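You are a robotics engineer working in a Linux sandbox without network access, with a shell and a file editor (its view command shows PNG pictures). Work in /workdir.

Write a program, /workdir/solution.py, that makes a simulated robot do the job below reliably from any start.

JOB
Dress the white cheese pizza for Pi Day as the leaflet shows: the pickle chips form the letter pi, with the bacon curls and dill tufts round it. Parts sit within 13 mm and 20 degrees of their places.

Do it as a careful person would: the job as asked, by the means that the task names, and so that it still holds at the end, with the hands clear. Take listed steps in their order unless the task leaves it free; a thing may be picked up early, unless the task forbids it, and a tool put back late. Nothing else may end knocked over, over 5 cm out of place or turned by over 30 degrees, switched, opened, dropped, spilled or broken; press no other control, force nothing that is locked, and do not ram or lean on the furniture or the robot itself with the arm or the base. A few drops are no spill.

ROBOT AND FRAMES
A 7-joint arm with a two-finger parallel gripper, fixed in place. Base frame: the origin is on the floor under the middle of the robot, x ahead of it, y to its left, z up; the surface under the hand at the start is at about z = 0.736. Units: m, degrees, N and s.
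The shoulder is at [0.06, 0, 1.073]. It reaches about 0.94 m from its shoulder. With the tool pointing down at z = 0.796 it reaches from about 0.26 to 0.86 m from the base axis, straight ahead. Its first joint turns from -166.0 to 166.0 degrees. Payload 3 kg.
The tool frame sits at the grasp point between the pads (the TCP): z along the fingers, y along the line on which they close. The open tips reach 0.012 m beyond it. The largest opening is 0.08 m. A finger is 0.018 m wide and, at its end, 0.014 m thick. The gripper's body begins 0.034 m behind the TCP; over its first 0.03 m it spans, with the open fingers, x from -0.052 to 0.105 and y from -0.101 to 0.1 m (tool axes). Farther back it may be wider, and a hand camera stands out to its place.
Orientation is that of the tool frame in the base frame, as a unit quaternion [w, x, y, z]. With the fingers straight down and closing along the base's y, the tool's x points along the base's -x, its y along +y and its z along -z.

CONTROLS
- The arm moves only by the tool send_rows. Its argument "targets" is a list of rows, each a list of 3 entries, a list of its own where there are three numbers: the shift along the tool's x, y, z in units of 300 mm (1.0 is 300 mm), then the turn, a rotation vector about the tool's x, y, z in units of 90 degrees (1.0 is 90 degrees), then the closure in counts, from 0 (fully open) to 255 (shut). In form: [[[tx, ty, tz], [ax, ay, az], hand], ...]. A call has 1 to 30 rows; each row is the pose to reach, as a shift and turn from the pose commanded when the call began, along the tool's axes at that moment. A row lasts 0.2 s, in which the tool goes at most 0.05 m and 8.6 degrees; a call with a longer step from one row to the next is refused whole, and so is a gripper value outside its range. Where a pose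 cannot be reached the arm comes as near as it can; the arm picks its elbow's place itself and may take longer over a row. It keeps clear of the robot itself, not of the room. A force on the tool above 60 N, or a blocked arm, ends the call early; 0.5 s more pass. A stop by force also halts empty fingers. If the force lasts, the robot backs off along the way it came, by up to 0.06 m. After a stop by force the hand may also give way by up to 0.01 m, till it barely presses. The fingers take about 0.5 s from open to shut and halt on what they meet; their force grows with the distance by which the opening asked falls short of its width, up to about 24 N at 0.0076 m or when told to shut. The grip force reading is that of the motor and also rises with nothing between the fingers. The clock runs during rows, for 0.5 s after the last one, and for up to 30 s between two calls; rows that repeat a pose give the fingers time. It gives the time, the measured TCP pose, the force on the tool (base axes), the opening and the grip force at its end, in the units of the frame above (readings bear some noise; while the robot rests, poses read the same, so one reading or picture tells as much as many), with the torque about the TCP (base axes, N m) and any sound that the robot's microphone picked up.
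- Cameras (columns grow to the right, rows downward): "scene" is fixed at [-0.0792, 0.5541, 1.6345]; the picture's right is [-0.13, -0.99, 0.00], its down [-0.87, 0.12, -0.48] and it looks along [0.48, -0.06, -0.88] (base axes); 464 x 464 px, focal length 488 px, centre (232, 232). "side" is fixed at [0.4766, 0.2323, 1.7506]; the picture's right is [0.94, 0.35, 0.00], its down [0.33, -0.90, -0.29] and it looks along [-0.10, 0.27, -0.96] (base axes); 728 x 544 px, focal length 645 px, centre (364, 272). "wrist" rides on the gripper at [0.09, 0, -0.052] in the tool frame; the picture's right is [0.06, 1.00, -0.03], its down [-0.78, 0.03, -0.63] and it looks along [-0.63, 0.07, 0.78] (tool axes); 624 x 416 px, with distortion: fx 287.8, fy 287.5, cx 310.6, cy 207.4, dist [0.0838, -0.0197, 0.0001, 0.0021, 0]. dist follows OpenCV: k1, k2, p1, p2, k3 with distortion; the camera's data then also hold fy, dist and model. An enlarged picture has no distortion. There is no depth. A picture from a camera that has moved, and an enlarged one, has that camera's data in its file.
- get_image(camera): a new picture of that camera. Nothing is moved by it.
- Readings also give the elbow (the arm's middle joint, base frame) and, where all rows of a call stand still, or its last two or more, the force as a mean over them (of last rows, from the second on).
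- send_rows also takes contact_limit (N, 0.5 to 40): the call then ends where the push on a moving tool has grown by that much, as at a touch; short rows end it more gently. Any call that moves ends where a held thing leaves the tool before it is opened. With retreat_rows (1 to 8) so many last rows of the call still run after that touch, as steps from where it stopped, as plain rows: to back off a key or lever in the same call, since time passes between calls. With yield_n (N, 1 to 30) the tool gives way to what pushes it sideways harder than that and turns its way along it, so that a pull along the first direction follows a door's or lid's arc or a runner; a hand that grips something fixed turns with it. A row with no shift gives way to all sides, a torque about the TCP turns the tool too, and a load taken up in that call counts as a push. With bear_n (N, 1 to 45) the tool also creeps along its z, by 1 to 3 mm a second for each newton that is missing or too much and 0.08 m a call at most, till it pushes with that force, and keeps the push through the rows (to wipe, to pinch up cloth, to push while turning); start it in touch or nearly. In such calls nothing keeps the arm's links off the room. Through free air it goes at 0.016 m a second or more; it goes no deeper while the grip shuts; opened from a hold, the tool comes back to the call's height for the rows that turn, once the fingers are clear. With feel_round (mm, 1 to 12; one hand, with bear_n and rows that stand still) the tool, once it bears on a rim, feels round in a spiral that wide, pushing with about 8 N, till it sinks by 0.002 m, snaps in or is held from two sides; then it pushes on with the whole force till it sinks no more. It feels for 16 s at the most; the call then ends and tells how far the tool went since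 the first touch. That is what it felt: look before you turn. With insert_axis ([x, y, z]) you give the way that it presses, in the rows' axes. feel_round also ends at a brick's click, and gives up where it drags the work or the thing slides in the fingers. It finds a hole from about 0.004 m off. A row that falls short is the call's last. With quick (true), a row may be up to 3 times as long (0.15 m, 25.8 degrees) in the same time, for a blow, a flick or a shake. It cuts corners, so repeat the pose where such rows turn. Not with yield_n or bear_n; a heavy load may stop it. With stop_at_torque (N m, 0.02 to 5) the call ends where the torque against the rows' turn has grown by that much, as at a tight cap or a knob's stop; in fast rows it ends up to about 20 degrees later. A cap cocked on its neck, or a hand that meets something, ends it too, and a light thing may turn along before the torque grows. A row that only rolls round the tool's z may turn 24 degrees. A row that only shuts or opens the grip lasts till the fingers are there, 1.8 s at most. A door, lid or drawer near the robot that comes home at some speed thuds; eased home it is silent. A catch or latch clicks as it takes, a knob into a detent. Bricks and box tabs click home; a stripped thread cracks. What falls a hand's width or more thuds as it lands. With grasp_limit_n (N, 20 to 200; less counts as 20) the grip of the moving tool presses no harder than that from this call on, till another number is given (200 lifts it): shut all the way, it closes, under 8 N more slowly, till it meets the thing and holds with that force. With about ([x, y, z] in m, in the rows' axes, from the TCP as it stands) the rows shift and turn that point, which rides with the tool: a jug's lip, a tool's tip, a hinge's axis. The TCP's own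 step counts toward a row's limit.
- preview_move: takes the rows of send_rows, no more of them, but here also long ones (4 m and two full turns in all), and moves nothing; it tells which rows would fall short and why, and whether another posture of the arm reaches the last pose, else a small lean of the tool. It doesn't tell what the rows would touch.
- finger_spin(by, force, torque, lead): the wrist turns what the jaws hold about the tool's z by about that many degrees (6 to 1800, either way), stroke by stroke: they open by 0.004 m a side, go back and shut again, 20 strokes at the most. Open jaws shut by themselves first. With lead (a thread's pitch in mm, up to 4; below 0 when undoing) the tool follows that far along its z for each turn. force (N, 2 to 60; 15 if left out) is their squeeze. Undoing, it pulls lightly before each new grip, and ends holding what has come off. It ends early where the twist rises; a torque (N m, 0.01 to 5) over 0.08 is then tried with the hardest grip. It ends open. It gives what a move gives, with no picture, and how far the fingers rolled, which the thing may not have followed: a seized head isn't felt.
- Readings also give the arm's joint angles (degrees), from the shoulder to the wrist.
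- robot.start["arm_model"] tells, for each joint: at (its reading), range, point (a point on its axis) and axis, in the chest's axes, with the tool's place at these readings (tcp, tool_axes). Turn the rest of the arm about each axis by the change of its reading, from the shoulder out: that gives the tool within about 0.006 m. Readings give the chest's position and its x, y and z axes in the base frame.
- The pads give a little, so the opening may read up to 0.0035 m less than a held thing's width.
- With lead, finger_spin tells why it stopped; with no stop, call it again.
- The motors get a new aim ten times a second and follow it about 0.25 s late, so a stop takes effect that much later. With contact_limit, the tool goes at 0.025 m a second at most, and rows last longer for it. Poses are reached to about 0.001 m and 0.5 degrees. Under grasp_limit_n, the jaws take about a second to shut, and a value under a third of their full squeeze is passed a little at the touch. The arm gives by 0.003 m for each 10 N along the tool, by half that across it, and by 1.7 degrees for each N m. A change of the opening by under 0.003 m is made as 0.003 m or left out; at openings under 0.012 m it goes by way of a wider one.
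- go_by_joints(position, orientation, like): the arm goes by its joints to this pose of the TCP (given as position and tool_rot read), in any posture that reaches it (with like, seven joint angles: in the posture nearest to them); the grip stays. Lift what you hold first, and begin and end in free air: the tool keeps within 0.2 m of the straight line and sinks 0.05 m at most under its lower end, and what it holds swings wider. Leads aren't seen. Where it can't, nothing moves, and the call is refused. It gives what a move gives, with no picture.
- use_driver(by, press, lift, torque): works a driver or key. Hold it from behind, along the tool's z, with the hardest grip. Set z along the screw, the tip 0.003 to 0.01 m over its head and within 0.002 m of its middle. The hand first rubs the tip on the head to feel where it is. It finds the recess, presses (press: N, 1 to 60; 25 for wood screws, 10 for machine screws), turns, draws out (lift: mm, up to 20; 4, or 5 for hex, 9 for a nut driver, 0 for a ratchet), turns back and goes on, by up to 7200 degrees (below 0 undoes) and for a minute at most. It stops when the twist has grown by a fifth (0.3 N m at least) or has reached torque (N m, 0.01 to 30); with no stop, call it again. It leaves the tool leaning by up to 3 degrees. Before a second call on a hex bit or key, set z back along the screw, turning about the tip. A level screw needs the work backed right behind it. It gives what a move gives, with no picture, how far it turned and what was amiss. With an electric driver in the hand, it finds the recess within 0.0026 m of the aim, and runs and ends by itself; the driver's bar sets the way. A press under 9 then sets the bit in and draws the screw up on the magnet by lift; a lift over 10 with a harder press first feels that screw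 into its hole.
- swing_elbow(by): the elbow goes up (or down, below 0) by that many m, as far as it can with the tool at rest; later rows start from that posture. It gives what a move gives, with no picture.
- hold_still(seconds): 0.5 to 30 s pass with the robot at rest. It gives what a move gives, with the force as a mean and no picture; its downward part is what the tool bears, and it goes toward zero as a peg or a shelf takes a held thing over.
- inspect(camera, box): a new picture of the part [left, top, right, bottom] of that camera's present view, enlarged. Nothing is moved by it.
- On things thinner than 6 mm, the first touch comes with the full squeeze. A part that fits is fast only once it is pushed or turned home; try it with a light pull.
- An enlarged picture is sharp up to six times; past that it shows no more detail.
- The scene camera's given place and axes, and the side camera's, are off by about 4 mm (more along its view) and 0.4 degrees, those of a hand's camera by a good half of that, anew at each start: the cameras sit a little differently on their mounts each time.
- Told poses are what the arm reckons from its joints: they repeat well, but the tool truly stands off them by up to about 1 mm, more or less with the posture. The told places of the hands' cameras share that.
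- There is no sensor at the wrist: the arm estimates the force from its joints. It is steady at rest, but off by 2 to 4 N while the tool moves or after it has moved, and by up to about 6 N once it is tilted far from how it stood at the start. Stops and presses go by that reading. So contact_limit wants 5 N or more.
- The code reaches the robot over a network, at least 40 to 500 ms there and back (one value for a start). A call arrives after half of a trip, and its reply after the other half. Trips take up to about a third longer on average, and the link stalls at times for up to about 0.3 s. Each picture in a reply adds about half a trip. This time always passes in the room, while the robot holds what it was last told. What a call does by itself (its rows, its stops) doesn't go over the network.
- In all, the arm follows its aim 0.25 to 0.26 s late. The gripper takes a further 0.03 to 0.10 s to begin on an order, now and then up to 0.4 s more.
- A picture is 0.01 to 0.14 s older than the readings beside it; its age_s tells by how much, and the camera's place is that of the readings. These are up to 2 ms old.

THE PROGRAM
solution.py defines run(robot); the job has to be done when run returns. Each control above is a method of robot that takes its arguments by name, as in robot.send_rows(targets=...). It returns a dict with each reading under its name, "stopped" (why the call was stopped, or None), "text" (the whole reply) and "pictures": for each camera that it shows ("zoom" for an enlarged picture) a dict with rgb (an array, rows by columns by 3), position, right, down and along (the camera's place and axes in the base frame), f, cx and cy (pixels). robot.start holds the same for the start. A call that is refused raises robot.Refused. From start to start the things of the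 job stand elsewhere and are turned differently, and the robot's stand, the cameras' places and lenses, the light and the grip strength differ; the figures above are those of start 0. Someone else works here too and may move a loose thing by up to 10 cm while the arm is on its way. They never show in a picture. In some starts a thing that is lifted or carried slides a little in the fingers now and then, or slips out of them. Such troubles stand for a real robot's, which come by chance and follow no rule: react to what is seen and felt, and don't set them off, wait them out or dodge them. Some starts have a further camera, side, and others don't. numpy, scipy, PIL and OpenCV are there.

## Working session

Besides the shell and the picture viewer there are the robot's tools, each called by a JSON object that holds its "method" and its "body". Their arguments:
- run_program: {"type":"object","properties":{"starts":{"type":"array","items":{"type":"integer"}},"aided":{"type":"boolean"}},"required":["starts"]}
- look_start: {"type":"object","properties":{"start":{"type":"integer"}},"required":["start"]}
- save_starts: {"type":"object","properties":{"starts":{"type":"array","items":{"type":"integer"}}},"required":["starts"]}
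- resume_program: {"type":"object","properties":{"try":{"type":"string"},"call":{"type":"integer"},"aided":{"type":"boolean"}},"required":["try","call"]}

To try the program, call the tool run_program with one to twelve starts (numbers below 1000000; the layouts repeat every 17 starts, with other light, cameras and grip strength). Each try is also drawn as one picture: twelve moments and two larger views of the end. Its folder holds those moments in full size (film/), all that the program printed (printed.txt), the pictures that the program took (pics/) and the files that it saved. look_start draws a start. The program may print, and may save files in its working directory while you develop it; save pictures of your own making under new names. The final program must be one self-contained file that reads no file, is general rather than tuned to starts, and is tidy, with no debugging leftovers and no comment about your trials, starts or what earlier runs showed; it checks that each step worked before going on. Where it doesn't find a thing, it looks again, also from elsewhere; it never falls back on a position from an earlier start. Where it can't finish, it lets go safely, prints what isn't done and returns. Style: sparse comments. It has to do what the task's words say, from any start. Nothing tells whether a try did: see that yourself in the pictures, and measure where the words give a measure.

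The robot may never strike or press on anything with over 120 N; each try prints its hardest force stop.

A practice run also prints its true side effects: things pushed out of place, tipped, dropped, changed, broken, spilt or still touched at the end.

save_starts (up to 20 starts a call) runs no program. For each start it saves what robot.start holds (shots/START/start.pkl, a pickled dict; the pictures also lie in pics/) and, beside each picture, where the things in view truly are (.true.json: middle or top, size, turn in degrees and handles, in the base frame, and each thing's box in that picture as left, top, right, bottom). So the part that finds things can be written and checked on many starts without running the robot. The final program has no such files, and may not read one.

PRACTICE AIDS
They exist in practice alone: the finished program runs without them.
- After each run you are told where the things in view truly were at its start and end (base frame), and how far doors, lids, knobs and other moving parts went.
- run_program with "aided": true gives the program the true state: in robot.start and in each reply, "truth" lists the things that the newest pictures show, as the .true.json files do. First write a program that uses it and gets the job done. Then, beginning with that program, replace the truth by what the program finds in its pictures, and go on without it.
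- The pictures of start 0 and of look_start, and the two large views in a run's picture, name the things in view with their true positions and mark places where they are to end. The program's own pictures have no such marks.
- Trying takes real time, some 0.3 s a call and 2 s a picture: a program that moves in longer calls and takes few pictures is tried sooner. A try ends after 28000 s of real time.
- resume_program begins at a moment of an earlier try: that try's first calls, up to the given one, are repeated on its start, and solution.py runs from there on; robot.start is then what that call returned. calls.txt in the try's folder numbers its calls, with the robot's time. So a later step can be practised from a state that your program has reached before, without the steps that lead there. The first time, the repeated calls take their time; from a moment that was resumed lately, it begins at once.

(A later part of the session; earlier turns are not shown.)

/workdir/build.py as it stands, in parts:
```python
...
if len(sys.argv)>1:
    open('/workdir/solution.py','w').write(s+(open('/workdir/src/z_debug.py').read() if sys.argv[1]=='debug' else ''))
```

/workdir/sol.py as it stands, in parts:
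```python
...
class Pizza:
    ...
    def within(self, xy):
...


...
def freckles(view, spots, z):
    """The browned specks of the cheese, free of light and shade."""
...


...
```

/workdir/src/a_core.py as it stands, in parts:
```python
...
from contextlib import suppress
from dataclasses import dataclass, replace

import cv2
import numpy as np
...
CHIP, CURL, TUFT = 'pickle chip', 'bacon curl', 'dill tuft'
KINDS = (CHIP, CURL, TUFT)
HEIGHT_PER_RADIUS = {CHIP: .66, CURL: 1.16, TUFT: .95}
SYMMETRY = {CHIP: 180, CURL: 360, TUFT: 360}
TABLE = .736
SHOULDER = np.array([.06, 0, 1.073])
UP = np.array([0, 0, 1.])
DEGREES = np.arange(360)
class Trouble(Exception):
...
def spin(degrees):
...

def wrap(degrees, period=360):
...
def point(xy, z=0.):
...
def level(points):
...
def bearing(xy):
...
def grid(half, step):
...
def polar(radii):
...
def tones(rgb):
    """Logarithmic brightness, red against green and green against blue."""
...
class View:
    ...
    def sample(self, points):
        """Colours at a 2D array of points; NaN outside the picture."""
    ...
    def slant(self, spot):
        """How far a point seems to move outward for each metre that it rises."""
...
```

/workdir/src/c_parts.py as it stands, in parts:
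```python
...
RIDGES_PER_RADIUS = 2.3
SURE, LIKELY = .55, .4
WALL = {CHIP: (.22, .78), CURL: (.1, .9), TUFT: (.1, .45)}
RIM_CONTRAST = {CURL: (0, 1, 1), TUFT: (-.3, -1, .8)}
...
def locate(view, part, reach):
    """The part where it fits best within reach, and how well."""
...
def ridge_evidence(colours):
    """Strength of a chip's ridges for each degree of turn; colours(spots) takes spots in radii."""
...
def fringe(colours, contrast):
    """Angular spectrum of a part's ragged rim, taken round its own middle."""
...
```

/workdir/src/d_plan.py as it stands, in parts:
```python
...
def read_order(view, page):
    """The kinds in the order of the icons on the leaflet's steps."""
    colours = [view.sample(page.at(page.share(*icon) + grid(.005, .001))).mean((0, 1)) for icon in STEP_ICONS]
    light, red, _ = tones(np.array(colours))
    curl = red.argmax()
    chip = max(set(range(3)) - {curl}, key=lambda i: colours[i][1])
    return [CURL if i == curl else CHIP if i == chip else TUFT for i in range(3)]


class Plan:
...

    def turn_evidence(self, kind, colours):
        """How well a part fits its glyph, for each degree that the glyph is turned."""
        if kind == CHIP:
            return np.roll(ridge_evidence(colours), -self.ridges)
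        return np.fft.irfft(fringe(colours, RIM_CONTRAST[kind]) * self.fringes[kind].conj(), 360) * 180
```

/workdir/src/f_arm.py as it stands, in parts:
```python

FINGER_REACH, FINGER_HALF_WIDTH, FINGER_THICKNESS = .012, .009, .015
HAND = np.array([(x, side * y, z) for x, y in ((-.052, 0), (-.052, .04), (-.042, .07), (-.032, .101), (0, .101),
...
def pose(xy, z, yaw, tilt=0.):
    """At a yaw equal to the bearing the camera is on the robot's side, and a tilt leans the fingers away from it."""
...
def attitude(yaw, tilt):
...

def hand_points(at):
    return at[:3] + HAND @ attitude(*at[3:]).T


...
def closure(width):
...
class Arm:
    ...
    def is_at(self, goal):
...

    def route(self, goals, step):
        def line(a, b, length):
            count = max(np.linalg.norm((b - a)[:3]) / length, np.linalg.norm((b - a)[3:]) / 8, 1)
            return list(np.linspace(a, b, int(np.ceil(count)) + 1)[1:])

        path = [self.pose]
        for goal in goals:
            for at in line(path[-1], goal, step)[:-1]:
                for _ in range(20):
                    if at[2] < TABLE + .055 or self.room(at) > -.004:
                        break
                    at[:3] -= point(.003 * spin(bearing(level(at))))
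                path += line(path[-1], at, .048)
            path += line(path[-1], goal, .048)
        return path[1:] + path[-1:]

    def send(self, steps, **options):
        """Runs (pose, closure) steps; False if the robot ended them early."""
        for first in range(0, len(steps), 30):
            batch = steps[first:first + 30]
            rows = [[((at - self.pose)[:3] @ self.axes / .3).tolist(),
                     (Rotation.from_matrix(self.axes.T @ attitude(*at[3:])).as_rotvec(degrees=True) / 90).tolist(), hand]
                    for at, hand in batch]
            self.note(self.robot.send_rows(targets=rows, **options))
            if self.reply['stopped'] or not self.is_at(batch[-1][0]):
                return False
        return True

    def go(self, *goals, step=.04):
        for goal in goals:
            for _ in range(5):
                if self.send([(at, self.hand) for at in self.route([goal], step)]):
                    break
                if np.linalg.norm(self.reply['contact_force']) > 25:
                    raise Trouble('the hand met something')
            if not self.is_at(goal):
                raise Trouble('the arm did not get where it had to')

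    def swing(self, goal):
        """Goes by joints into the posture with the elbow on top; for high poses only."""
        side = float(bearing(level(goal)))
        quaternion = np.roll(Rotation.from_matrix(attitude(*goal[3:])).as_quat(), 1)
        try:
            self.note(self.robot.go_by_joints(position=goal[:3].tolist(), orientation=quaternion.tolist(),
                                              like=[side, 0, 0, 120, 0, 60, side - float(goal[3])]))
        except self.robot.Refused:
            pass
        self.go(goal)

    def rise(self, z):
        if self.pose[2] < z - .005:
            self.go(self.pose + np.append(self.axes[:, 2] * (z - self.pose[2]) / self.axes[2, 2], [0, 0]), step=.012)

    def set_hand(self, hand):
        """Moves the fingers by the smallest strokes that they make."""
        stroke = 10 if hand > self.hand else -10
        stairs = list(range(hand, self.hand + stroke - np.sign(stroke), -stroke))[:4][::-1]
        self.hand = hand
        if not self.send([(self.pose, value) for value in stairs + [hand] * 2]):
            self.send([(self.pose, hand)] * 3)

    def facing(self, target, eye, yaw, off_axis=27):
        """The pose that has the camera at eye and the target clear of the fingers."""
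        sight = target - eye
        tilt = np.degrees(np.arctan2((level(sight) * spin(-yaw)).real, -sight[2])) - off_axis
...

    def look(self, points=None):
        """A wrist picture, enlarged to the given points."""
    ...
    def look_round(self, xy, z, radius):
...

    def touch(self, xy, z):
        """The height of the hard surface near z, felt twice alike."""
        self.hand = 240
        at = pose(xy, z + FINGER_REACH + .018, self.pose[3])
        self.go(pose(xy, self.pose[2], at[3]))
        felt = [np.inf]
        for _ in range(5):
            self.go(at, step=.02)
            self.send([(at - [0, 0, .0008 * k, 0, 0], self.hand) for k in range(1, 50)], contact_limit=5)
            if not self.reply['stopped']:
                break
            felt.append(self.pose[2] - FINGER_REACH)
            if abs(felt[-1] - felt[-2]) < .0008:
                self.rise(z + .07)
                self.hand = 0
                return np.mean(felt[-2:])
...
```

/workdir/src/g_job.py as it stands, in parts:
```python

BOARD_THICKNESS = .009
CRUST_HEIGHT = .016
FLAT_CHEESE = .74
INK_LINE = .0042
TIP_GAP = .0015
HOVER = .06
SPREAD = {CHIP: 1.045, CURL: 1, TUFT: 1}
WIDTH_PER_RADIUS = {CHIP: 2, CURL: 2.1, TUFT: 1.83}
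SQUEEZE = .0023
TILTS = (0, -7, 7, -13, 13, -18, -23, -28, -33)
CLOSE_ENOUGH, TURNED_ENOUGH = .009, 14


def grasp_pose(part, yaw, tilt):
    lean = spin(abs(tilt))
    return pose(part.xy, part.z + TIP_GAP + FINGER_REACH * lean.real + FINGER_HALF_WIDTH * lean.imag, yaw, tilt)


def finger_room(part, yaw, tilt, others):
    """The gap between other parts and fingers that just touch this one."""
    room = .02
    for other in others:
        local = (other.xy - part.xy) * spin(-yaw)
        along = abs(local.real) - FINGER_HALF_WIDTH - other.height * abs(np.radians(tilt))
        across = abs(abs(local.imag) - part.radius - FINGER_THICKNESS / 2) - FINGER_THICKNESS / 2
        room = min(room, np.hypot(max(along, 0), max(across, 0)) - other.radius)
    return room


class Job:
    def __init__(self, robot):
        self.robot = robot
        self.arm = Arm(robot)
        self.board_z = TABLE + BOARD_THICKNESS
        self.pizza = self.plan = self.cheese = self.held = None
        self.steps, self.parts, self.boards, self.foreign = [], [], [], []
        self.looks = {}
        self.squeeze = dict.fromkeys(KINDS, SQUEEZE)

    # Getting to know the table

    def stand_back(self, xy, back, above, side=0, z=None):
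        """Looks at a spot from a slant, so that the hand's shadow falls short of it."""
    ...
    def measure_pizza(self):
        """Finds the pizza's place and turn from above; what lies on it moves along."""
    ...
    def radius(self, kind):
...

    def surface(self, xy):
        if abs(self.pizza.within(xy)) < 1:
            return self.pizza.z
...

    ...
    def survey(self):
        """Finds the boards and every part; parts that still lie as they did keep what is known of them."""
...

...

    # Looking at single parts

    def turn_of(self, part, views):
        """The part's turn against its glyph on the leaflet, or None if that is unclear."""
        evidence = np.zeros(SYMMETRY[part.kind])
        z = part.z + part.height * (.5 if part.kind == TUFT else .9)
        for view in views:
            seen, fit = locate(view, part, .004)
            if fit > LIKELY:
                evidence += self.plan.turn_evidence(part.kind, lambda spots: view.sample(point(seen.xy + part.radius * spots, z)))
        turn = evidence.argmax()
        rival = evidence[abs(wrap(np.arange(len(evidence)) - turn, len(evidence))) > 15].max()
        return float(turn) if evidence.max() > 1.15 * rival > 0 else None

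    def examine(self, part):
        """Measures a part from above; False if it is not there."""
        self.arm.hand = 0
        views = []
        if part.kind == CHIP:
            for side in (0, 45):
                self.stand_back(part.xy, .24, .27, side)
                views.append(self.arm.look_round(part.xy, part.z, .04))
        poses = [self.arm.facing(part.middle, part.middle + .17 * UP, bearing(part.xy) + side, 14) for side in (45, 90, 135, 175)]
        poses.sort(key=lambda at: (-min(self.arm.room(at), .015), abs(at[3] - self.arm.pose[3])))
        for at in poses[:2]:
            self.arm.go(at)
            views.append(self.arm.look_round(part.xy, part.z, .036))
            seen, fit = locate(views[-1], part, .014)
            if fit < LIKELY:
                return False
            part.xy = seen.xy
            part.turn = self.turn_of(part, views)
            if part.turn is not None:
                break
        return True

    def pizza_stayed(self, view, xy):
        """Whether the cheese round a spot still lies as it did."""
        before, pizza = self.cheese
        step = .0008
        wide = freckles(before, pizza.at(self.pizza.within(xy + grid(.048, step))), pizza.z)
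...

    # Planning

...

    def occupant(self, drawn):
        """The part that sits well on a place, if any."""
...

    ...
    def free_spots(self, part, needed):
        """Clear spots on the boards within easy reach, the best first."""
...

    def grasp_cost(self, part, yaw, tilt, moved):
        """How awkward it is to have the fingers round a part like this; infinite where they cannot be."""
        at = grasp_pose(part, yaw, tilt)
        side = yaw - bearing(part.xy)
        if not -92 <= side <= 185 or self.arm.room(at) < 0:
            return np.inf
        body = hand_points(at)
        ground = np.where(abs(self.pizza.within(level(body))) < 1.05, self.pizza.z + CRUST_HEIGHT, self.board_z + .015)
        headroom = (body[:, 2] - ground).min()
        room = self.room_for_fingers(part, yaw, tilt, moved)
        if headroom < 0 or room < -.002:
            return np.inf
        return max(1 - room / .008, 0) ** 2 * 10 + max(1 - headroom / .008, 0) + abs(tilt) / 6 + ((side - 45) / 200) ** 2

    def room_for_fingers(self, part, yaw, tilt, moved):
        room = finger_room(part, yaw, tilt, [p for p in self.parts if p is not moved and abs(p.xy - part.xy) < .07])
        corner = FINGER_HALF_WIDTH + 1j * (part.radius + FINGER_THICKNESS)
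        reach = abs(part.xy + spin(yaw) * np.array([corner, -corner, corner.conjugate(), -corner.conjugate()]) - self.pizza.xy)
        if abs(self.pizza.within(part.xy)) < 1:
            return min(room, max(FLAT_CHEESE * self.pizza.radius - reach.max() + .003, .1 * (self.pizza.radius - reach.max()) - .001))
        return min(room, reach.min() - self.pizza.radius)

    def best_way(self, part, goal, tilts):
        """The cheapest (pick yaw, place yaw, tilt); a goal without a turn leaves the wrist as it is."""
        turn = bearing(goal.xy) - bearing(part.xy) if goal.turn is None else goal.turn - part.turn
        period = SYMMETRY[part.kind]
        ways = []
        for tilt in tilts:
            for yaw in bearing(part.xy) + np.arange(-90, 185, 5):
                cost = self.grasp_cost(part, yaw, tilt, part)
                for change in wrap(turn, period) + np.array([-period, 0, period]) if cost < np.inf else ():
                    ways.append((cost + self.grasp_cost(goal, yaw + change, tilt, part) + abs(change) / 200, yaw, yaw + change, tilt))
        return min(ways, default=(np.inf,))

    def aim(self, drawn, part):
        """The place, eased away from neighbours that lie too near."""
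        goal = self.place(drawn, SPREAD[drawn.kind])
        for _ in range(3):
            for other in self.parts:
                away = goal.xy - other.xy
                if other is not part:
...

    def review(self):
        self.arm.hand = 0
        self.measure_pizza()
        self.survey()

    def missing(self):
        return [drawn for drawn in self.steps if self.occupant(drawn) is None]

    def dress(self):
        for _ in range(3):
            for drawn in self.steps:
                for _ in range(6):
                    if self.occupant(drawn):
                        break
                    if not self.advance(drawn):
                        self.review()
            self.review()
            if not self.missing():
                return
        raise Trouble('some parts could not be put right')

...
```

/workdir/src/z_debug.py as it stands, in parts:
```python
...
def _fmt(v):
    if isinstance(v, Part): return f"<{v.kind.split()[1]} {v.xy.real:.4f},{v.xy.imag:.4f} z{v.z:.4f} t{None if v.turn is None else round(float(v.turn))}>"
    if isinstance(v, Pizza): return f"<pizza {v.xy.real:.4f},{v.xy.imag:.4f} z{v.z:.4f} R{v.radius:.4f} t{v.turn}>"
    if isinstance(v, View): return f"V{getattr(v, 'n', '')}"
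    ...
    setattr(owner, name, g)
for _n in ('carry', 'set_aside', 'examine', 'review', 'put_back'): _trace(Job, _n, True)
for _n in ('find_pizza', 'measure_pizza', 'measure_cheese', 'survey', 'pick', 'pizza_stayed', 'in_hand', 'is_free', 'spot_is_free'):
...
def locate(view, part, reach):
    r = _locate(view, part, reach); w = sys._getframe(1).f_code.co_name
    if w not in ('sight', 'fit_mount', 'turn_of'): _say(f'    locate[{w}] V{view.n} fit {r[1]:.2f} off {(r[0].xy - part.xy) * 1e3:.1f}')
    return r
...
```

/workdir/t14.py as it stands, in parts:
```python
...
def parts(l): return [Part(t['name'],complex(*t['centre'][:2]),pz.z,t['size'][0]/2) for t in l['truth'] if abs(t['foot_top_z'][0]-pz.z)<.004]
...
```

View /workdir/v/show.png

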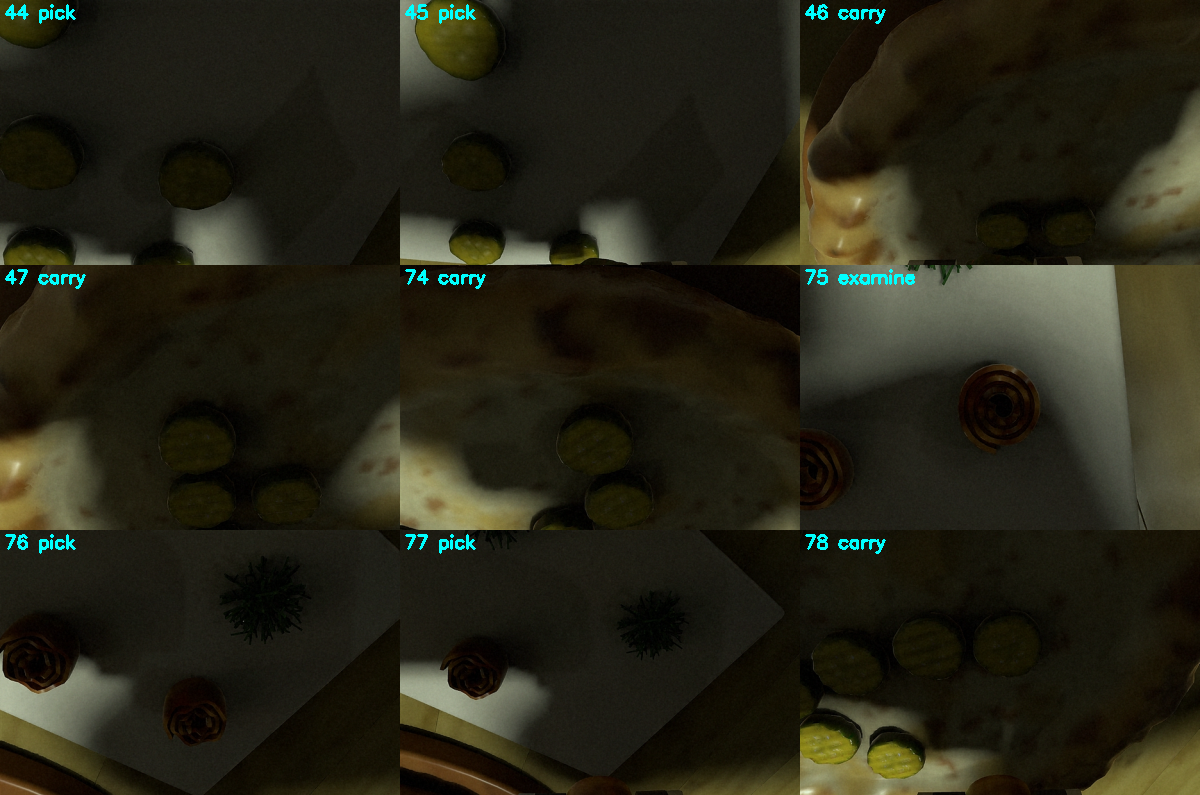

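```bash
cd /workdir && cp -r src src_017 && python - <<'EOF'
import re
def sub(path, old, new):
    s=open(path).read(); assert s.count(old)==1,(path,old[:60],s.count(old)); open(path,'w').write(s.replace(old,new))
def between(path, a, b, new):
    s=open(path).read(); i=s.index(a); j=s.index(b,i) if b else len(s); open(path,'w').write(s[:i]+new+s[j:])
sub('src/d_plan.py','    light, red, _ = tones(np.array(colours))\n    curl = red.argmax()\n','    curl = tones(np.array(colours))[1].argmax()\n')
between('src/d_plan.py','    def turn_evidence',None,'''    def turn_evidence(self, kind, colours):
        """How well a part fits its glyph and the glyph's mirror image, for each degree of turn."""
        if kind == CHIP:
            return np.outer([1, 0], np.roll(ridge_evidence(colours), -self.ridges))
        glyph = self.fringes[kind]
        return np.fft.irfft(fringe(colours, RIM_CONTRAST[kind]) * [glyph.conj(), glyph], 360) * 180
''')
A='src/f_arm.py'
sub(A,'.012, .009, .015','.012, .009, .014')
between(A,'    def go(self','    def swing','''    def go(self, goal, step=.04):
        for _ in range(5):
            before = self.pose
            if self.send([(at, self.hand) for at in self.route(goal, step)]):
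                return
            if np.linalg.norm(self.reply['contact_force']) > 12:
                self.send([(at, self.hand) for at in self.route(before, .01)[:3]])
                raise Trouble('the hand met something')
        if not self.is_at(goal):
            raise Trouble('the arm did not get where it had to')

    def feel(self, goal, step):
        """Creeps to a pose; True where it meets something on the way, twice alike."""
        start, last = self.pose, np.inf
        for _ in range(5):
            self.send([(at, self.hand) for at in self.route(goal, step)], contact_limit=5)
            if not self.reply['stopped'] or abs(self.pose[2] - goal[2]) < .001:
                return not self.is_at(goal)
            if abs(self.pose[2] - last) < .0008:
                break
            last = self.pose[2]
            self.go(self.pose + (start - goal) * .005 / (start - goal)[2])
        return True

''')
between(A,'    def route','    def send','''    def route(self, goal, step):
        def line(a, b, length):
            count = max(np.linalg.norm((b - a)[:3]) / length, np.linalg.norm((b - a)[3:]) / 8, 1)
            return list(np.linspace(a, b, int(np.ceil(count)) + 1)[1:])

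        path = [self.pose]
        for at in line(self.pose, goal, step)[:-1]:
            for _ in range(20):
                if at[2] < TABLE + .055 or self.room(at) > -.004:
                    break
                at[:3] -= point(.003 * spin(bearing(level(at))))
            path += line(path[-1], at, .048)
        return path[1:] + line(path[-1], goal, .048) + [goal]

''')
sub(A,'targets=rows, **options','targets=rows, grasp_limit_n=20, **options')
between(A,'    def set_hand','    def facing','''    def set_hand(self, *strokes):
        self.hand = strokes[-1]
        if not self.send([(self.pose, hand) for hand in [*np.repeat(strokes, 2).tolist(), self.hand]]):
            self.send([(self.pose, self.hand)] * 3)

''')
between(A,'    def touch',None,'''    def touch(self, xy, z):
        """The height of the hard surface near z."""
        self.hand = 240
        at = pose(xy, z + FINGER_REACH, self.pose[3])
        self.go(pose(xy, self.pose[2], at[3]))
        self.go(backed(at, .018), step=.02)
        met, height = self.feel(backed(at, -.02), .0008), self.pose[2] - FINGER_REACH
        self.rise(z + .07)
        self.hand = 0
        if not met:
            raise Trouble('the board could not be felt')
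        return height
''')
sub(A,'''            self.go(self.pose + np.append(self.axes[:, 2] * (z - self.pose[2]) / self.axes[2, 2], [0, 0]), step=.012)''','''            self.go(backed(self.pose, z - self.pose[2]), step=.01)''')
sub(A,'def hand_points(at):','''def backed(at, height):
    """A pose drawn back along the fingers, till it is so much higher."""
    axis = attitude(*at[3:])[:, 2]
    return at + np.append(axis * height / axis[2], [0, 0])


def hand_points(at):''')

G='src/g_job.py'
between(G,'BOARD_THICKNESS = ','class Job','''BOARD_THICKNESS = .009
CRUST_HEIGHT = .019
FLAT_CHEESE, CRUST_TOP, PLATE_RIM = .72, .835, 1.07
INK_LINE = .0042
TIP_GAP = {CHIP: .003, CURL: .004, TUFT: .0055}
GRIP_PER_RADIUS = {CHIP: 1.87, CURL: 1.85, TUFT: 1.68}
TUFT_FLANKS = ((47, 8, 0), (135, 5, 4))  # Turn, leeway and cost of the sides that a tuft does not roll off.
SPREAD = {CHIP: 1.045, CURL: 1, TUFT: 1}
TILTS = (0, -7, 7, -13, 13, -18, -23, -28, -33, -38)
CLOSE_ENOUGH, TURNED_ENOUGH = .0095, 14


def grasp_pose(part, yaw, tilt):
    """The pads' lower edges cross the part at its tip gap, and their corners stay off the ground."""
    lean, gap = spin(abs(tilt)), TIP_GAP[part.kind]
    edge = np.clip((gap - .0015) / (lean.imag + 1e-9), .0045, FINGER_HALF_WIDTH)
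    offset = 1j * max(gap - edge * lean.imag, .0015) + lean * complex(FINGER_HALF_WIDTH - edge, FINGER_REACH)
    return pose(part.xy + np.sign(tilt) * offset.real * spin(yaw), part.z + offset.imag, yaw, tilt)


def finger_span(part):
    """From a gripped part's middle to the back of a finger."""
    return part.radius * GRIP_PER_RADIUS[part.kind] / 2 + FINGER_THICKNESS


def finger_room(part, yaw, tilt, others):
    """The gap between other parts and the fingers that grip this one."""
    room = .02
    lowest = part.z + TIP_GAP[part.kind] - FINGER_HALF_WIDTH * abs(np.radians(tilt))
    for other in others:
        overlap = other.z + other.height + .0005 - lowest
        if overlap > 0:
            local = (other.xy - part.xy) * spin(-yaw)
            along = abs(local.real) - FINGER_HALF_WIDTH - overlap * abs(np.radians(tilt))
            room = min(room, np.hypot(max(along, 0), max(abs(local.imag) - finger_span(part), 0)) - other.radius)
    return room


def flank_cost(part, yaw):
    if part.kind != TUFT or part.turn is None:
        return 0
    misses = [(wrap(yaw - part.turn - turn, 180) / leeway, cost) for turn, leeway, cost in TUFT_FLANKS]
    return min([miss ** 2 + cost for miss, cost in misses if abs(miss) < 1.5], default=np.inf)


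@dataclass
class Way:
    """How to bring a part to a goal, letting go of it a drop above that."""
    cost: float = np.inf
    goal: Part = None
    pick_yaw: float = 0.
    place_yaw: float = 0.
    tilt: float = 0.
    drop: float = 0.


''')
sub(G,"        self.squeeze = dict.fromkeys(KINDS, SQUEEZE)\n","        self.squeeze = dict.fromkeys(KINDS, 0)\n")
between(G,'    # Looking at single parts','    # Planning','''    # Looking at single parts

    def turn_of(self, part, views):
        """The part's turn against its glyph on the leaflet, or None if that is unclear."""
        z = part.z + part.height * (.5 if part.kind == TUFT else .9)
        evidence = []
        for view in views:
            seen, fit = locate(view, part, .004)
            if fit > FAINT:
                evidence.append(self.plan.turn_evidence(part.kind, lambda spots: view.sample(point(seen.xy + part.radius * spots, z))))
        if part.kind != CHIP:
            for upright, mirrored in evidence:
                if upright.max() > max(.54, mirrored.max() + .1):
                    return float(upright.argmax())
        if len(evidence) < (1 if part.kind == CHIP else 3):
            return None
        total = sum(evidence)[0]
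        turn = total.argmax()
        rival = total[abs(wrap(np.arange(len(total)) - turn, len(total))) > 15].max()
        return float(turn) if total.max() > 1.15 * rival > 0 else None

    def examine(self, part):
        """Measures a part from above; False if it is not there."""
        self.arm.hand = 0
        views = []
        if part.kind == CHIP:
            for side in (0, 45):
                self.stand_back(part.xy, .24, .27, side)
                views.append(self.arm.look_round(part.xy, part.z, .04))
        poses = [self.arm.facing(part.middle, part.middle + .17 * UP, bearing(part.xy) + side, 14) for side in (45, 90, 135, 175)]
        poses.sort(key=lambda at: (-min(self.arm.room(at), .015), abs(at[3] - self.arm.pose[3])))
        for at in poses[:1] + [at for at in poses[1:] if self.arm.room(at) > 0]:
            self.arm.go(at)
            views.append(self.arm.look_round(part.xy, part.z, .036))
            seen, fit = locate(views[-1], part, .012)
            if fit < FAINT:
                return False
            part.xy = seen.xy
            part.turn = self.turn_of(part, views)
            if part.turn is not None:
                break
        return True

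    def pizza_stayed(self, view, xy):
        """Whether the cheese round a spot still lies as it did."""
        before, pizza = self.cheese
        around, spots, shifts = self.pizza.within(xy + grid(.064, .0008)), xy + grid(.04, .0008), abs(grid(.024, .0008))
        bare = abs(self.pizza.within(spots)) < FLAT_CHEESE
        for part in self.parts:
            bare &= abs(spots - part.xy - view.slant(part.middle) * part.height / 2) > part.radius + .008
        known = freckles(before, pizza.at(around), pizza.z) * (abs(around) < FLAT_CHEESE)
        fit = cv2.matchTemplate(known, freckles(view, spots, pizza.z), cv2.TM_CCORR_NORMED, mask=bare.astype(np.float32))
        fit = np.nan_to_num(fit, posinf=0)
        return fit[shifts < .004].max() > max(.35, .9 * fit.max())

''')
sub('src/c_parts.py','SURE, LIKELY = .55, .4','SURE, LIKELY, FAINT = .55, .4, .33')
between(G,'    def grasp_cost','    def aim','''    def grasp_cost(self, part, yaw, tilt, moved):
        """How awkward it is to have the fingers round a part like this; infinite where they cannot be."""
        side = yaw - bearing(part.xy)
        room = self.room_for_fingers(part, yaw, tilt, moved) if -92 <= side <= 185 else -1
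        if room < 0:
            return np.inf
        at = grasp_pose(part, yaw, tilt)
        body = hand_points(at)
        ground = np.where(abs(self.pizza.within(level(body))) < PLATE_RIM, self.pizza.z + CRUST_HEIGHT, self.board_z + .015)
        headroom = (body[:, 2] - ground).min()
        if headroom < 0 or self.arm.room(at) < 0:
            return np.inf
        return max(1 - room / .009, 0) ** 2 * 12 + max(1 - headroom / .008, 0) + abs(tilt) / 8 + ((side - 45) / 200) ** 2

    def room_for_fingers(self, part, yaw, tilt, moved):
        room = finger_room(part, yaw, tilt, [p for p in self.parts if p is not moved and abs(p.xy - part.xy) < .07])
        corner = complex(FINGER_HALF_WIDTH, finger_span(part))
        reach = abs(self.pizza.within(part.xy + spin(yaw) * np.array([corner, -corner, corner.conjugate(), -corner.conjugate()])))
        if not self.on_pizza(part.xy):
            return min(room, (reach.min() - 1) * self.pizza.radius)
        tips = part.z + TIP_GAP[part.kind] - FINGER_HALF_WIDTH * abs(np.radians(tilt)) - self.pizza.z
        crust = np.interp(tips, (0, CRUST_HEIGHT), (FLAT_CHEESE, CRUST_TOP), right=2)
        return min(room, (crust - reach.max()) * self.pizza.radius + .002)

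    def best_way(self, part, goals, tilts):
        """The cheapest way to any (goal, drop, cost); a goal without a turn leaves the wrist as it is."""
        best, first = Way(), goals[0][0]
        period = SYMMETRY[part.kind]
        turn = wrap(bearing(first.xy) - bearing(part.xy) if first.turn is None else first.turn - part.turn, period)
        for tilt, yaw in product(tilts, bearing(part.xy) + np.arange(-90, 185, 4)):
            pick_cost = flank_cost(part, yaw) + abs(tilt) / 8
            if pick_cost < best.cost:
                pick_cost += self.grasp_cost(part, yaw, tilt, part)
            for (goal, drop, extra), change in product(goals, (turn, turn - period, turn + period)):
                cost = pick_cost + extra + abs(change) / 200
                if cost < best.cost:
                    cost += self.grasp_cost(replace(goal, z=goal.z + drop), yaw + change, tilt, part)
                    if cost < best.cost:
                        best = Way(cost, goal, yaw, yaw + change, tilt, drop)
        return best

''')
sub(G," + abs(tilt) / 8 + ((side"," + ((side")
sub(G,"flank_cost(part, yaw) + abs(tilt) / 8","flank_cost(part, yaw) + abs(tilt) / 5")
between(G,'    def aim','    def review','''    def goals(self, drawn, part):
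        """The place, eased away from neighbours, and what else will do where the fingers have no room."""
        place = self.place(drawn, SPREAD[drawn.kind])
        for _, other in product(range(3), self.parts):
            away = place.xy - other.xy
            if other is not part:
                place.xy += np.sign(away) * np.clip((place.radius + other.radius + .003 - abs(away)) / 2, 0, .001)
        spots = [xy for xy in place.xy + .004 * spin(DEGREES[::45])
                 if self.gap(xy, part) > place.radius + .003 and abs(xy - self.pizza.at(drawn.xy)) < .0055]
        over_chips = self.radius(CHIP) * HEIGHT_PER_RADIUS[CHIP] + .001 - TIP_GAP[part.kind]
        return [(replace(place, xy=xy), drop, 400 * abs(xy - place.xy) + 600 * drop)
                for drop in (0, over_chips) for xy in [place.xy] + spots]

    # Handling

    def hover_pose(self, at):
        return backed(at, self.pizza.z + CRUST_HEIGHT + (.044 if self.on_pizza(level(at)) else .031) - at[2])

    def look_down(self, part, at):
        """A picture of where a part lies or is to lie, and of where it hangs if the fingers hold it."""
        hanging = replace(part, xy=part.xy + level(self.arm.pose - at), z=part.z + self.arm.pose[2] - at[2])
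        rings = [point(part.xy + polar(.07), part.z), point(hanging.xy + polar(.022), hanging.z + hanging.height)]
        return self.arm.look(np.array(rings)), hanging

    def pick(self, part, yaw, tilt):
        """Takes a part up; False if it is not where it was or stays lying."""
        room = self.room_for_fingers(part, yaw, tilt, part)
        shut = closure(part.radius * GRIP_PER_RADIUS[part.kind] - self.squeeze[part.kind])
        self.arm.hand = wide = shut - (39 if room > .008 or part.kind == TUFT else 26)
        at = grasp_pose(part, yaw, tilt)
        self.arm.go(self.hover_pose(at))
        seen, fit = locate(self.look_down(part, at)[0], part, .012)
        if fit < FAINT or abs(seen.xy - part.xy) > .006:
            return False
        part.xy = seen.xy
        at = grasp_pose(part, yaw, tilt)
        self.arm.go(backed(at, .013), step=.012)
        if self.arm.feel(at, .003):
            self.arm.go(self.hover_pose(at), step=.01)
            return False
        self.held = part, at
        self.arm.set_hand(shut - 26, shut - 13, shut)
        self.arm.go(self.hover_pose(at), step=.01)
        view, hanging = self.look_down(part, at)
        locate(view, hanging, .008)
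        if locate(view, part, .012)[1] > max(.75 * fit, FAINT):
            self.held, self.arm.hand, part.turn = None, wide, None
            self.squeeze[part.kind] = min(self.squeeze[part.kind] + .0005, .002)
            return False
        return True

    def release(self, at):
        self.arm.go(backed(at, .013), step=.012)
        self.arm.feel(backed(at, .0007), .003)
        self.arm.set_hand(self.arm.hand - 19)
        self.held = None
        self.arm.go(self.hover_pose(at), step=.01)

    def put_back(self):
        _, at = self.held
        self.arm.go(self.hover_pose(at))
        self.release(at)

    def carry(self, part, way):
        """Moves a part; False if anything was not as expected."""
        if not self.pick(part, way.pick_yaw, way.tilt):
            return False
        goal = way.goal
        at = grasp_pose(goal, way.place_yaw, way.tilt)
        self.arm.go(self.hover_pose(at))
        view, hanging = self.look_down(goal, at)
        locate(view, hanging, .008)
        if self.on_pizza(goal.xy) and not self.pizza_stayed(view, goal.xy):
            self.put_back()
            return False
        self.release(at + [0, 0, way.drop, 0, 0])
        seen, fit = locate(self.look_down(goal, at)[0], goal, .012)
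        if fit < FAINT:
            self.parts.remove(part)
            return False
        kept = part.turn is not None and abs(seen.xy - goal.xy) < .006 and part.kind != TUFT
        part.xy, part.z, part.turn = seen.xy, goal.z, part.turn + way.place_yaw - way.pick_yaw if kept else None
        return kept or self.examine(part)

    def way_aside(self, part):
        """The way to a clear spot on a board, where a part can be taken from any side."""
        for spot in self.free_spots(part, part.radius + .008):
            way = self.best_way(part, [(replace(part, xy=spot, z=self.board_z, turn=None), 0, 0)], TILTS)
            if way.goal:
                return way
        return Way()

    def advance(self, drawn):
        """One move toward filling a place; False if the table needs a fresh look."""
        seated = [self.occupant(step) for step in self.steps]
        loose = [part for part in self.parts if part not in seated]
        strays = [part for part in loose if self.on_pizza(part.xy)]
        choices = strays or [part for part in loose if part.kind == drawn.kind]
        if not choices:
            return False
        part = min(choices, key=lambda p: abs(p.xy - (self.pizza.at(drawn.xy) if strays else level(SHOULDER))))
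        if part.turn is None and not self.examine(part):
            return False
        way = Way()
        if part.kind == drawn.kind and part.turn is not None:
            way = self.best_way(part, self.goals(drawn, part), TILTS)
        if not way.goal or way.cost > 8 and part not in self.staged:
            aside = self.way_aside(part)
            if aside.goal and way.goal:
                onward = self.best_way(replace(aside.goal, turn=part.turn + aside.place_yaw - aside.pick_yaw), self.goals(drawn, part), TILTS)
                aside.cost += onward.cost + 3
            if aside.cost < way.cost:
                way = aside
                self.staged.append(part)
        return way.goal is not None and self.carry(part, way)

''')
sub(G,"self.steps, self.parts, self.boards, self.foreign = [], [], [], []","self.steps, self.parts, self.boards, self.foreign, self.staged = [], [], [], [], []")
sub(G,'''    def surface(self, xy):
        if abs(self.pizza.within(xy)) < 1:''','''    def on_pizza(self, xy):
        return abs(self.pizza.within(xy)) < 1

    def surface(self, xy):
        if self.on_pizza(xy):''')
between(G,'    def review','    def missing','''    def review(self):
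        """Takes a fresh look at the table and measures all that lies on the pizza."""
        self.arm.hand = 0
        self.measure_pizza()
        self.survey()
        placed = [part for part in self.parts if self.on_pizza(part.xy)]
        views = []
        for side in (-50, 0, 50) if placed else ():
            self.stand_back(self.pizza.xy, .24, .3, side, self.pizza.z)
            views.append(self.arm.look_round(self.pizza.xy, self.pizza.z, .8 * self.pizza.radius))
        for part in placed:
            spots = [seen.xy for seen, fit in (locate(view, part, .006) for view in views) if fit > FAINT]
            part.xy = np.mean(spots or part.xy)
            turn = self.turn_of(part, views) if part.kind == CHIP else None
            part.turn = part.turn if turn is None else turn
        for part in placed:
            if part.turn is None or part.kind != CHIP:
                self.examine(part)

''')
between(G,'    def dress','def run','''    def fill(self, drawn):
        for _ in range(6):
            if self.occupant(drawn):
                return
            try:
                if self.advance(drawn):
                    continue
            except Trouble:
                self.let_go()
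            self.review()

    def dress(self):
        """Takes the leaflet's steps in turn, and checks each together with those before it."""
        order = list(dict.fromkeys(drawn.kind for drawn in self.steps))
        for count in range(1, len(order) + 1):
            due = [drawn for drawn in self.steps if drawn.kind in order[:count]]
            for _ in range(3):
                for drawn in due:
                    self.fill(drawn)
                self.review()
                if all(map(self.occupant, due)):
                    break
            else:
                raise Trouble('some parts could not be put right')

    def let_go(self):
        with suppress(Trouble, self.robot.Refused):
            self.arm.rise(self.board_z + .07)
            if self.held:
                self.put_back()
        with suppress(Trouble, self.robot.Refused):
            if self.held:
                self.held = None
                self.arm.set_hand(self.arm.hand - 19)
            self.arm.rise(self.board_z + .13)


''')
sub('src/a_core.py','from dataclasses import dataclass, replace\n','from dataclasses import dataclass, replace\nfrom itertools import product\n')
Z='src/z_debug.py'
sub(Z,"    if isinstance(v, Pizza)","    if isinstance(v, Way): return f'{_fmt(v.goal)} c{v.cost:.1f} y{v.pick_yaw:.0f}>{v.place_yaw:.0f} tilt{v.tilt} drop{v.drop*1e3:.0f}'\n    if isinstance(v, Pizza)")
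sub(Z,"'carry', 'set_aside', 'examine', 'review', 'put_back'","'carry', 'examine', 'review', 'put_back', 'let_go'")
sub(Z,"('sight', 'fit_mount', 'turn_of')","('sight', 'fit_mount', 'turn_of', '<genexpr>')")
sub(Z,"""V{view.n} fit""","""V{view.n}{' hang' * bool(part.z > .775)} fit""")
EOF
python build.py debug && python -c "import sol" && grep -n "go(" src/g_job.py | head -40
```

```text
76:        self.arm.go(goal)
116:            self.arm.go(self.arm.facing(target, eye, out + side))
233:                self.arm.go(pose(stand, self.board_z + .11, bearing(stand) + side))
305:            self.arm.go(at)
426:        self.arm.go(self.hover_pose(at))
432:        self.arm.go(backed(at, .013), step=.012)
434:            self.arm.go(self.hover_pose(at), step=.01)
438:        self.arm.go(self.hover_pose(at), step=.01)
448:        self.arm.go(backed(at, .013), step=.012)
452:        self.arm.go(self.hover_pose(at), step=.01)
456:        self.arm.go(self.hover_pose(at))
465:        self.arm.go(self.hover_pose(at))
542:                self.let_go()
559:    def let_go(self):
578:        job.let_go()
```

{"method": "run_program", "body": {"starts": [33,19], "aided": true}}

```text
start 33: the program ran to its end; ended at 626 s after 415 calls; force stops 0; side effects: none; picture: runs/032_start33/film.png
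truly, at the start (base frame, m): pickle chip middle [0.238, 0.563, 0.745], turned -24.0 degrees; pickle chip middle [0.189, 0.588, 0.745], turned -72.0 degrees; pickle chip middle [0.144, 0.614, 0.745], turned 168.0 degrees; pickle chip middle [0.101, 0.641, 0.745], turned -126.0 degrees; pickle chip middle [0.264, 0.61, 0.745], turned 113.0 degrees; pickle chip middle [0.219, 0.634, 0.745], turned -32.0 degrees; pickle chip middle [0.172, 0.66, 0.745], turned -10.0 degrees; pickle chip middle [0.126, 0.69, 0.745], turned 173.0 degrees; pickle chip middle [0.292, 0.656, 0.745], turned -128.0 degrees; pickle chip middle [0.246, 0.682, 0.745], turned 157.0 degrees; pickle chip middle [0.198, 0.706, 0.745], turned -29.0 degrees; pickle chip middle [0.152, 0.734, 0.745], turned -93.0 degrees; pickle chip middle [0.318, 0.701, 0.745], turned -156.0 degrees; bacon curl middle [0.622, 0.307, 0.748], turned 3.0 degrees; bacon curl middle [0.659, 0.348, 0.748], turned -53.0 degrees; bacon curl middle [0.731, 0.418, 0.748], turned 8.0 degrees
truly, at the end (base frame, m): pickle chip middle [0.537, 0.55, 0.766], turned -9.0 degrees; pickle chip middle [0.505, 0.554, 0.766], turned -4.0 degrees; pickle chip middle [0.529, 0.519, 0.766], turned 173.0 degrees; pickle chip middle [0.474, 0.558, 0.766], turned 174.0 degrees; pickle chip middle [0.473, 0.525, 0.766], turned 175.0 degrees; pickle chip middle [0.466, 0.495, 0.766], turned -4.0 degrees; pickle chip middle [0.526, 0.487, 0.766], turned -6.0 degrees; pickle chip middle [0.525, 0.455, 0.766], turned 174.0 degrees; pickle chip middle [0.555, 0.439, 0.766], turned 176.0 degrees; pickle chip middle [0.567, 0.547, 0.766], turned 175.0 degrees; pickle chip middle [0.442, 0.562, 0.766], turned -5.0 degrees; pickle chip middle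 [0.42, 0.541, 0.766], turned -6.0 degrees; pickle chip middle [0.456, 0.463, 0.766], turned 174.0 degrees; bacon curl middle [0.426, 0.484, 0.769], turned -5.0 degrees; bacon curl middle [0.511, 0.594, 0.769], turned -4.0 degrees; bacon curl middle [0.579, 0.479, 0.769], turned -4.0 degrees
The pizza is dressed.

start 19: the program ran to its end; ended at 762 s after 448 calls; force stops 0; side effects: none; picture: runs/032_start19/film.png
truly, at the start (base frame, m): pickle chip middle [0.275, 0.597, 0.752], turned -28.0 degrees; pickle chip middle [0.228, 0.625, 0.752], turned -76.0 degrees; pickle chip middle [0.184, 0.654, 0.752], turned 164.0 degrees; pickle chip middle [0.143, 0.685, 0.752], turned -129.0 degrees; pickle chip middle [0.304, 0.643, 0.752], turned 109.0 degrees; pickle chip middle [0.26, 0.67, 0.752], turned -36.0 degrees; pickle chip middle [0.215, 0.699, 0.752], turned -14.0 degrees; pickle chip middle [0.172, 0.732, 0.752], turned 169.0 degrees; pickle chip middle [0.335, 0.687, 0.752], turned -132.0 degrees; pickle chip middle [0.292, 0.716, 0.752], turned 153.0 degrees; pickle chip middle [0.245, 0.743, 0.752], turned -33.0 degrees; pickle chip middle [0.201, 0.774, 0.752], turned -97.0 degrees; pickle chip middle [0.364, 0.73, 0.752], turned -160.0 degrees; bacon curl middle [0.674, 0.342, 0.755], turned -110.0 degrees; bacon curl middle [0.702, 0.384, 0.755], turned 114.0 degrees; bacon curl middle [0.782, 0.416, 0.755], turned -116.0 degrees
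truly, at the end (base frame, m): pickle chip middle [0.511, 0.496, 0.772], turned -5.0 degrees; pickle chip middle [0.518, 0.527, 0.772], turned 177.0 degrees; pickle chip middle [0.488, 0.53, 0.772], turned 177.0 degrees; pickle chip middle [0.457, 0.501, 0.772], turned 175.0 degrees; pickle chip middle [0.457, 0.533, 0.772], turned 176.0 degrees; pickle chip middle [0.451, 0.47, 0.772], turned -4.0 degrees; pickle chip middle [0.442, 0.44, 0.772], turned -3.0 degrees; pickle chip middle [0.509, 0.466, 0.772], turned 176.0 degrees; pickle chip middle [0.512, 0.434, 0.772], turned 177.0 degrees; pickle chip middle [0.54, 0.418, 0.772], turned 178.0 degrees; pickle chip middle [0.549, 0.524, 0.772], turned -3.0 degrees; pickle chip middle [0.426, 0.535, 0.772], turned -2.0 degrees; pickle chip middle [0.405, 0.509, 0.772], turned 176.0 degrees; bacon curl middle [0.413, 0.457, 0.775], turned 0.0 degrees; bacon curl middle [0.489, 0.568, 0.775], turned -5.0 degrees; bacon curl middle [0.565, 0.459, 0.775], turned -4.0 degrees
Stopped, as some parts could not be put right. Not done: 1 x bacon curl, 3 x dill tuft.
```

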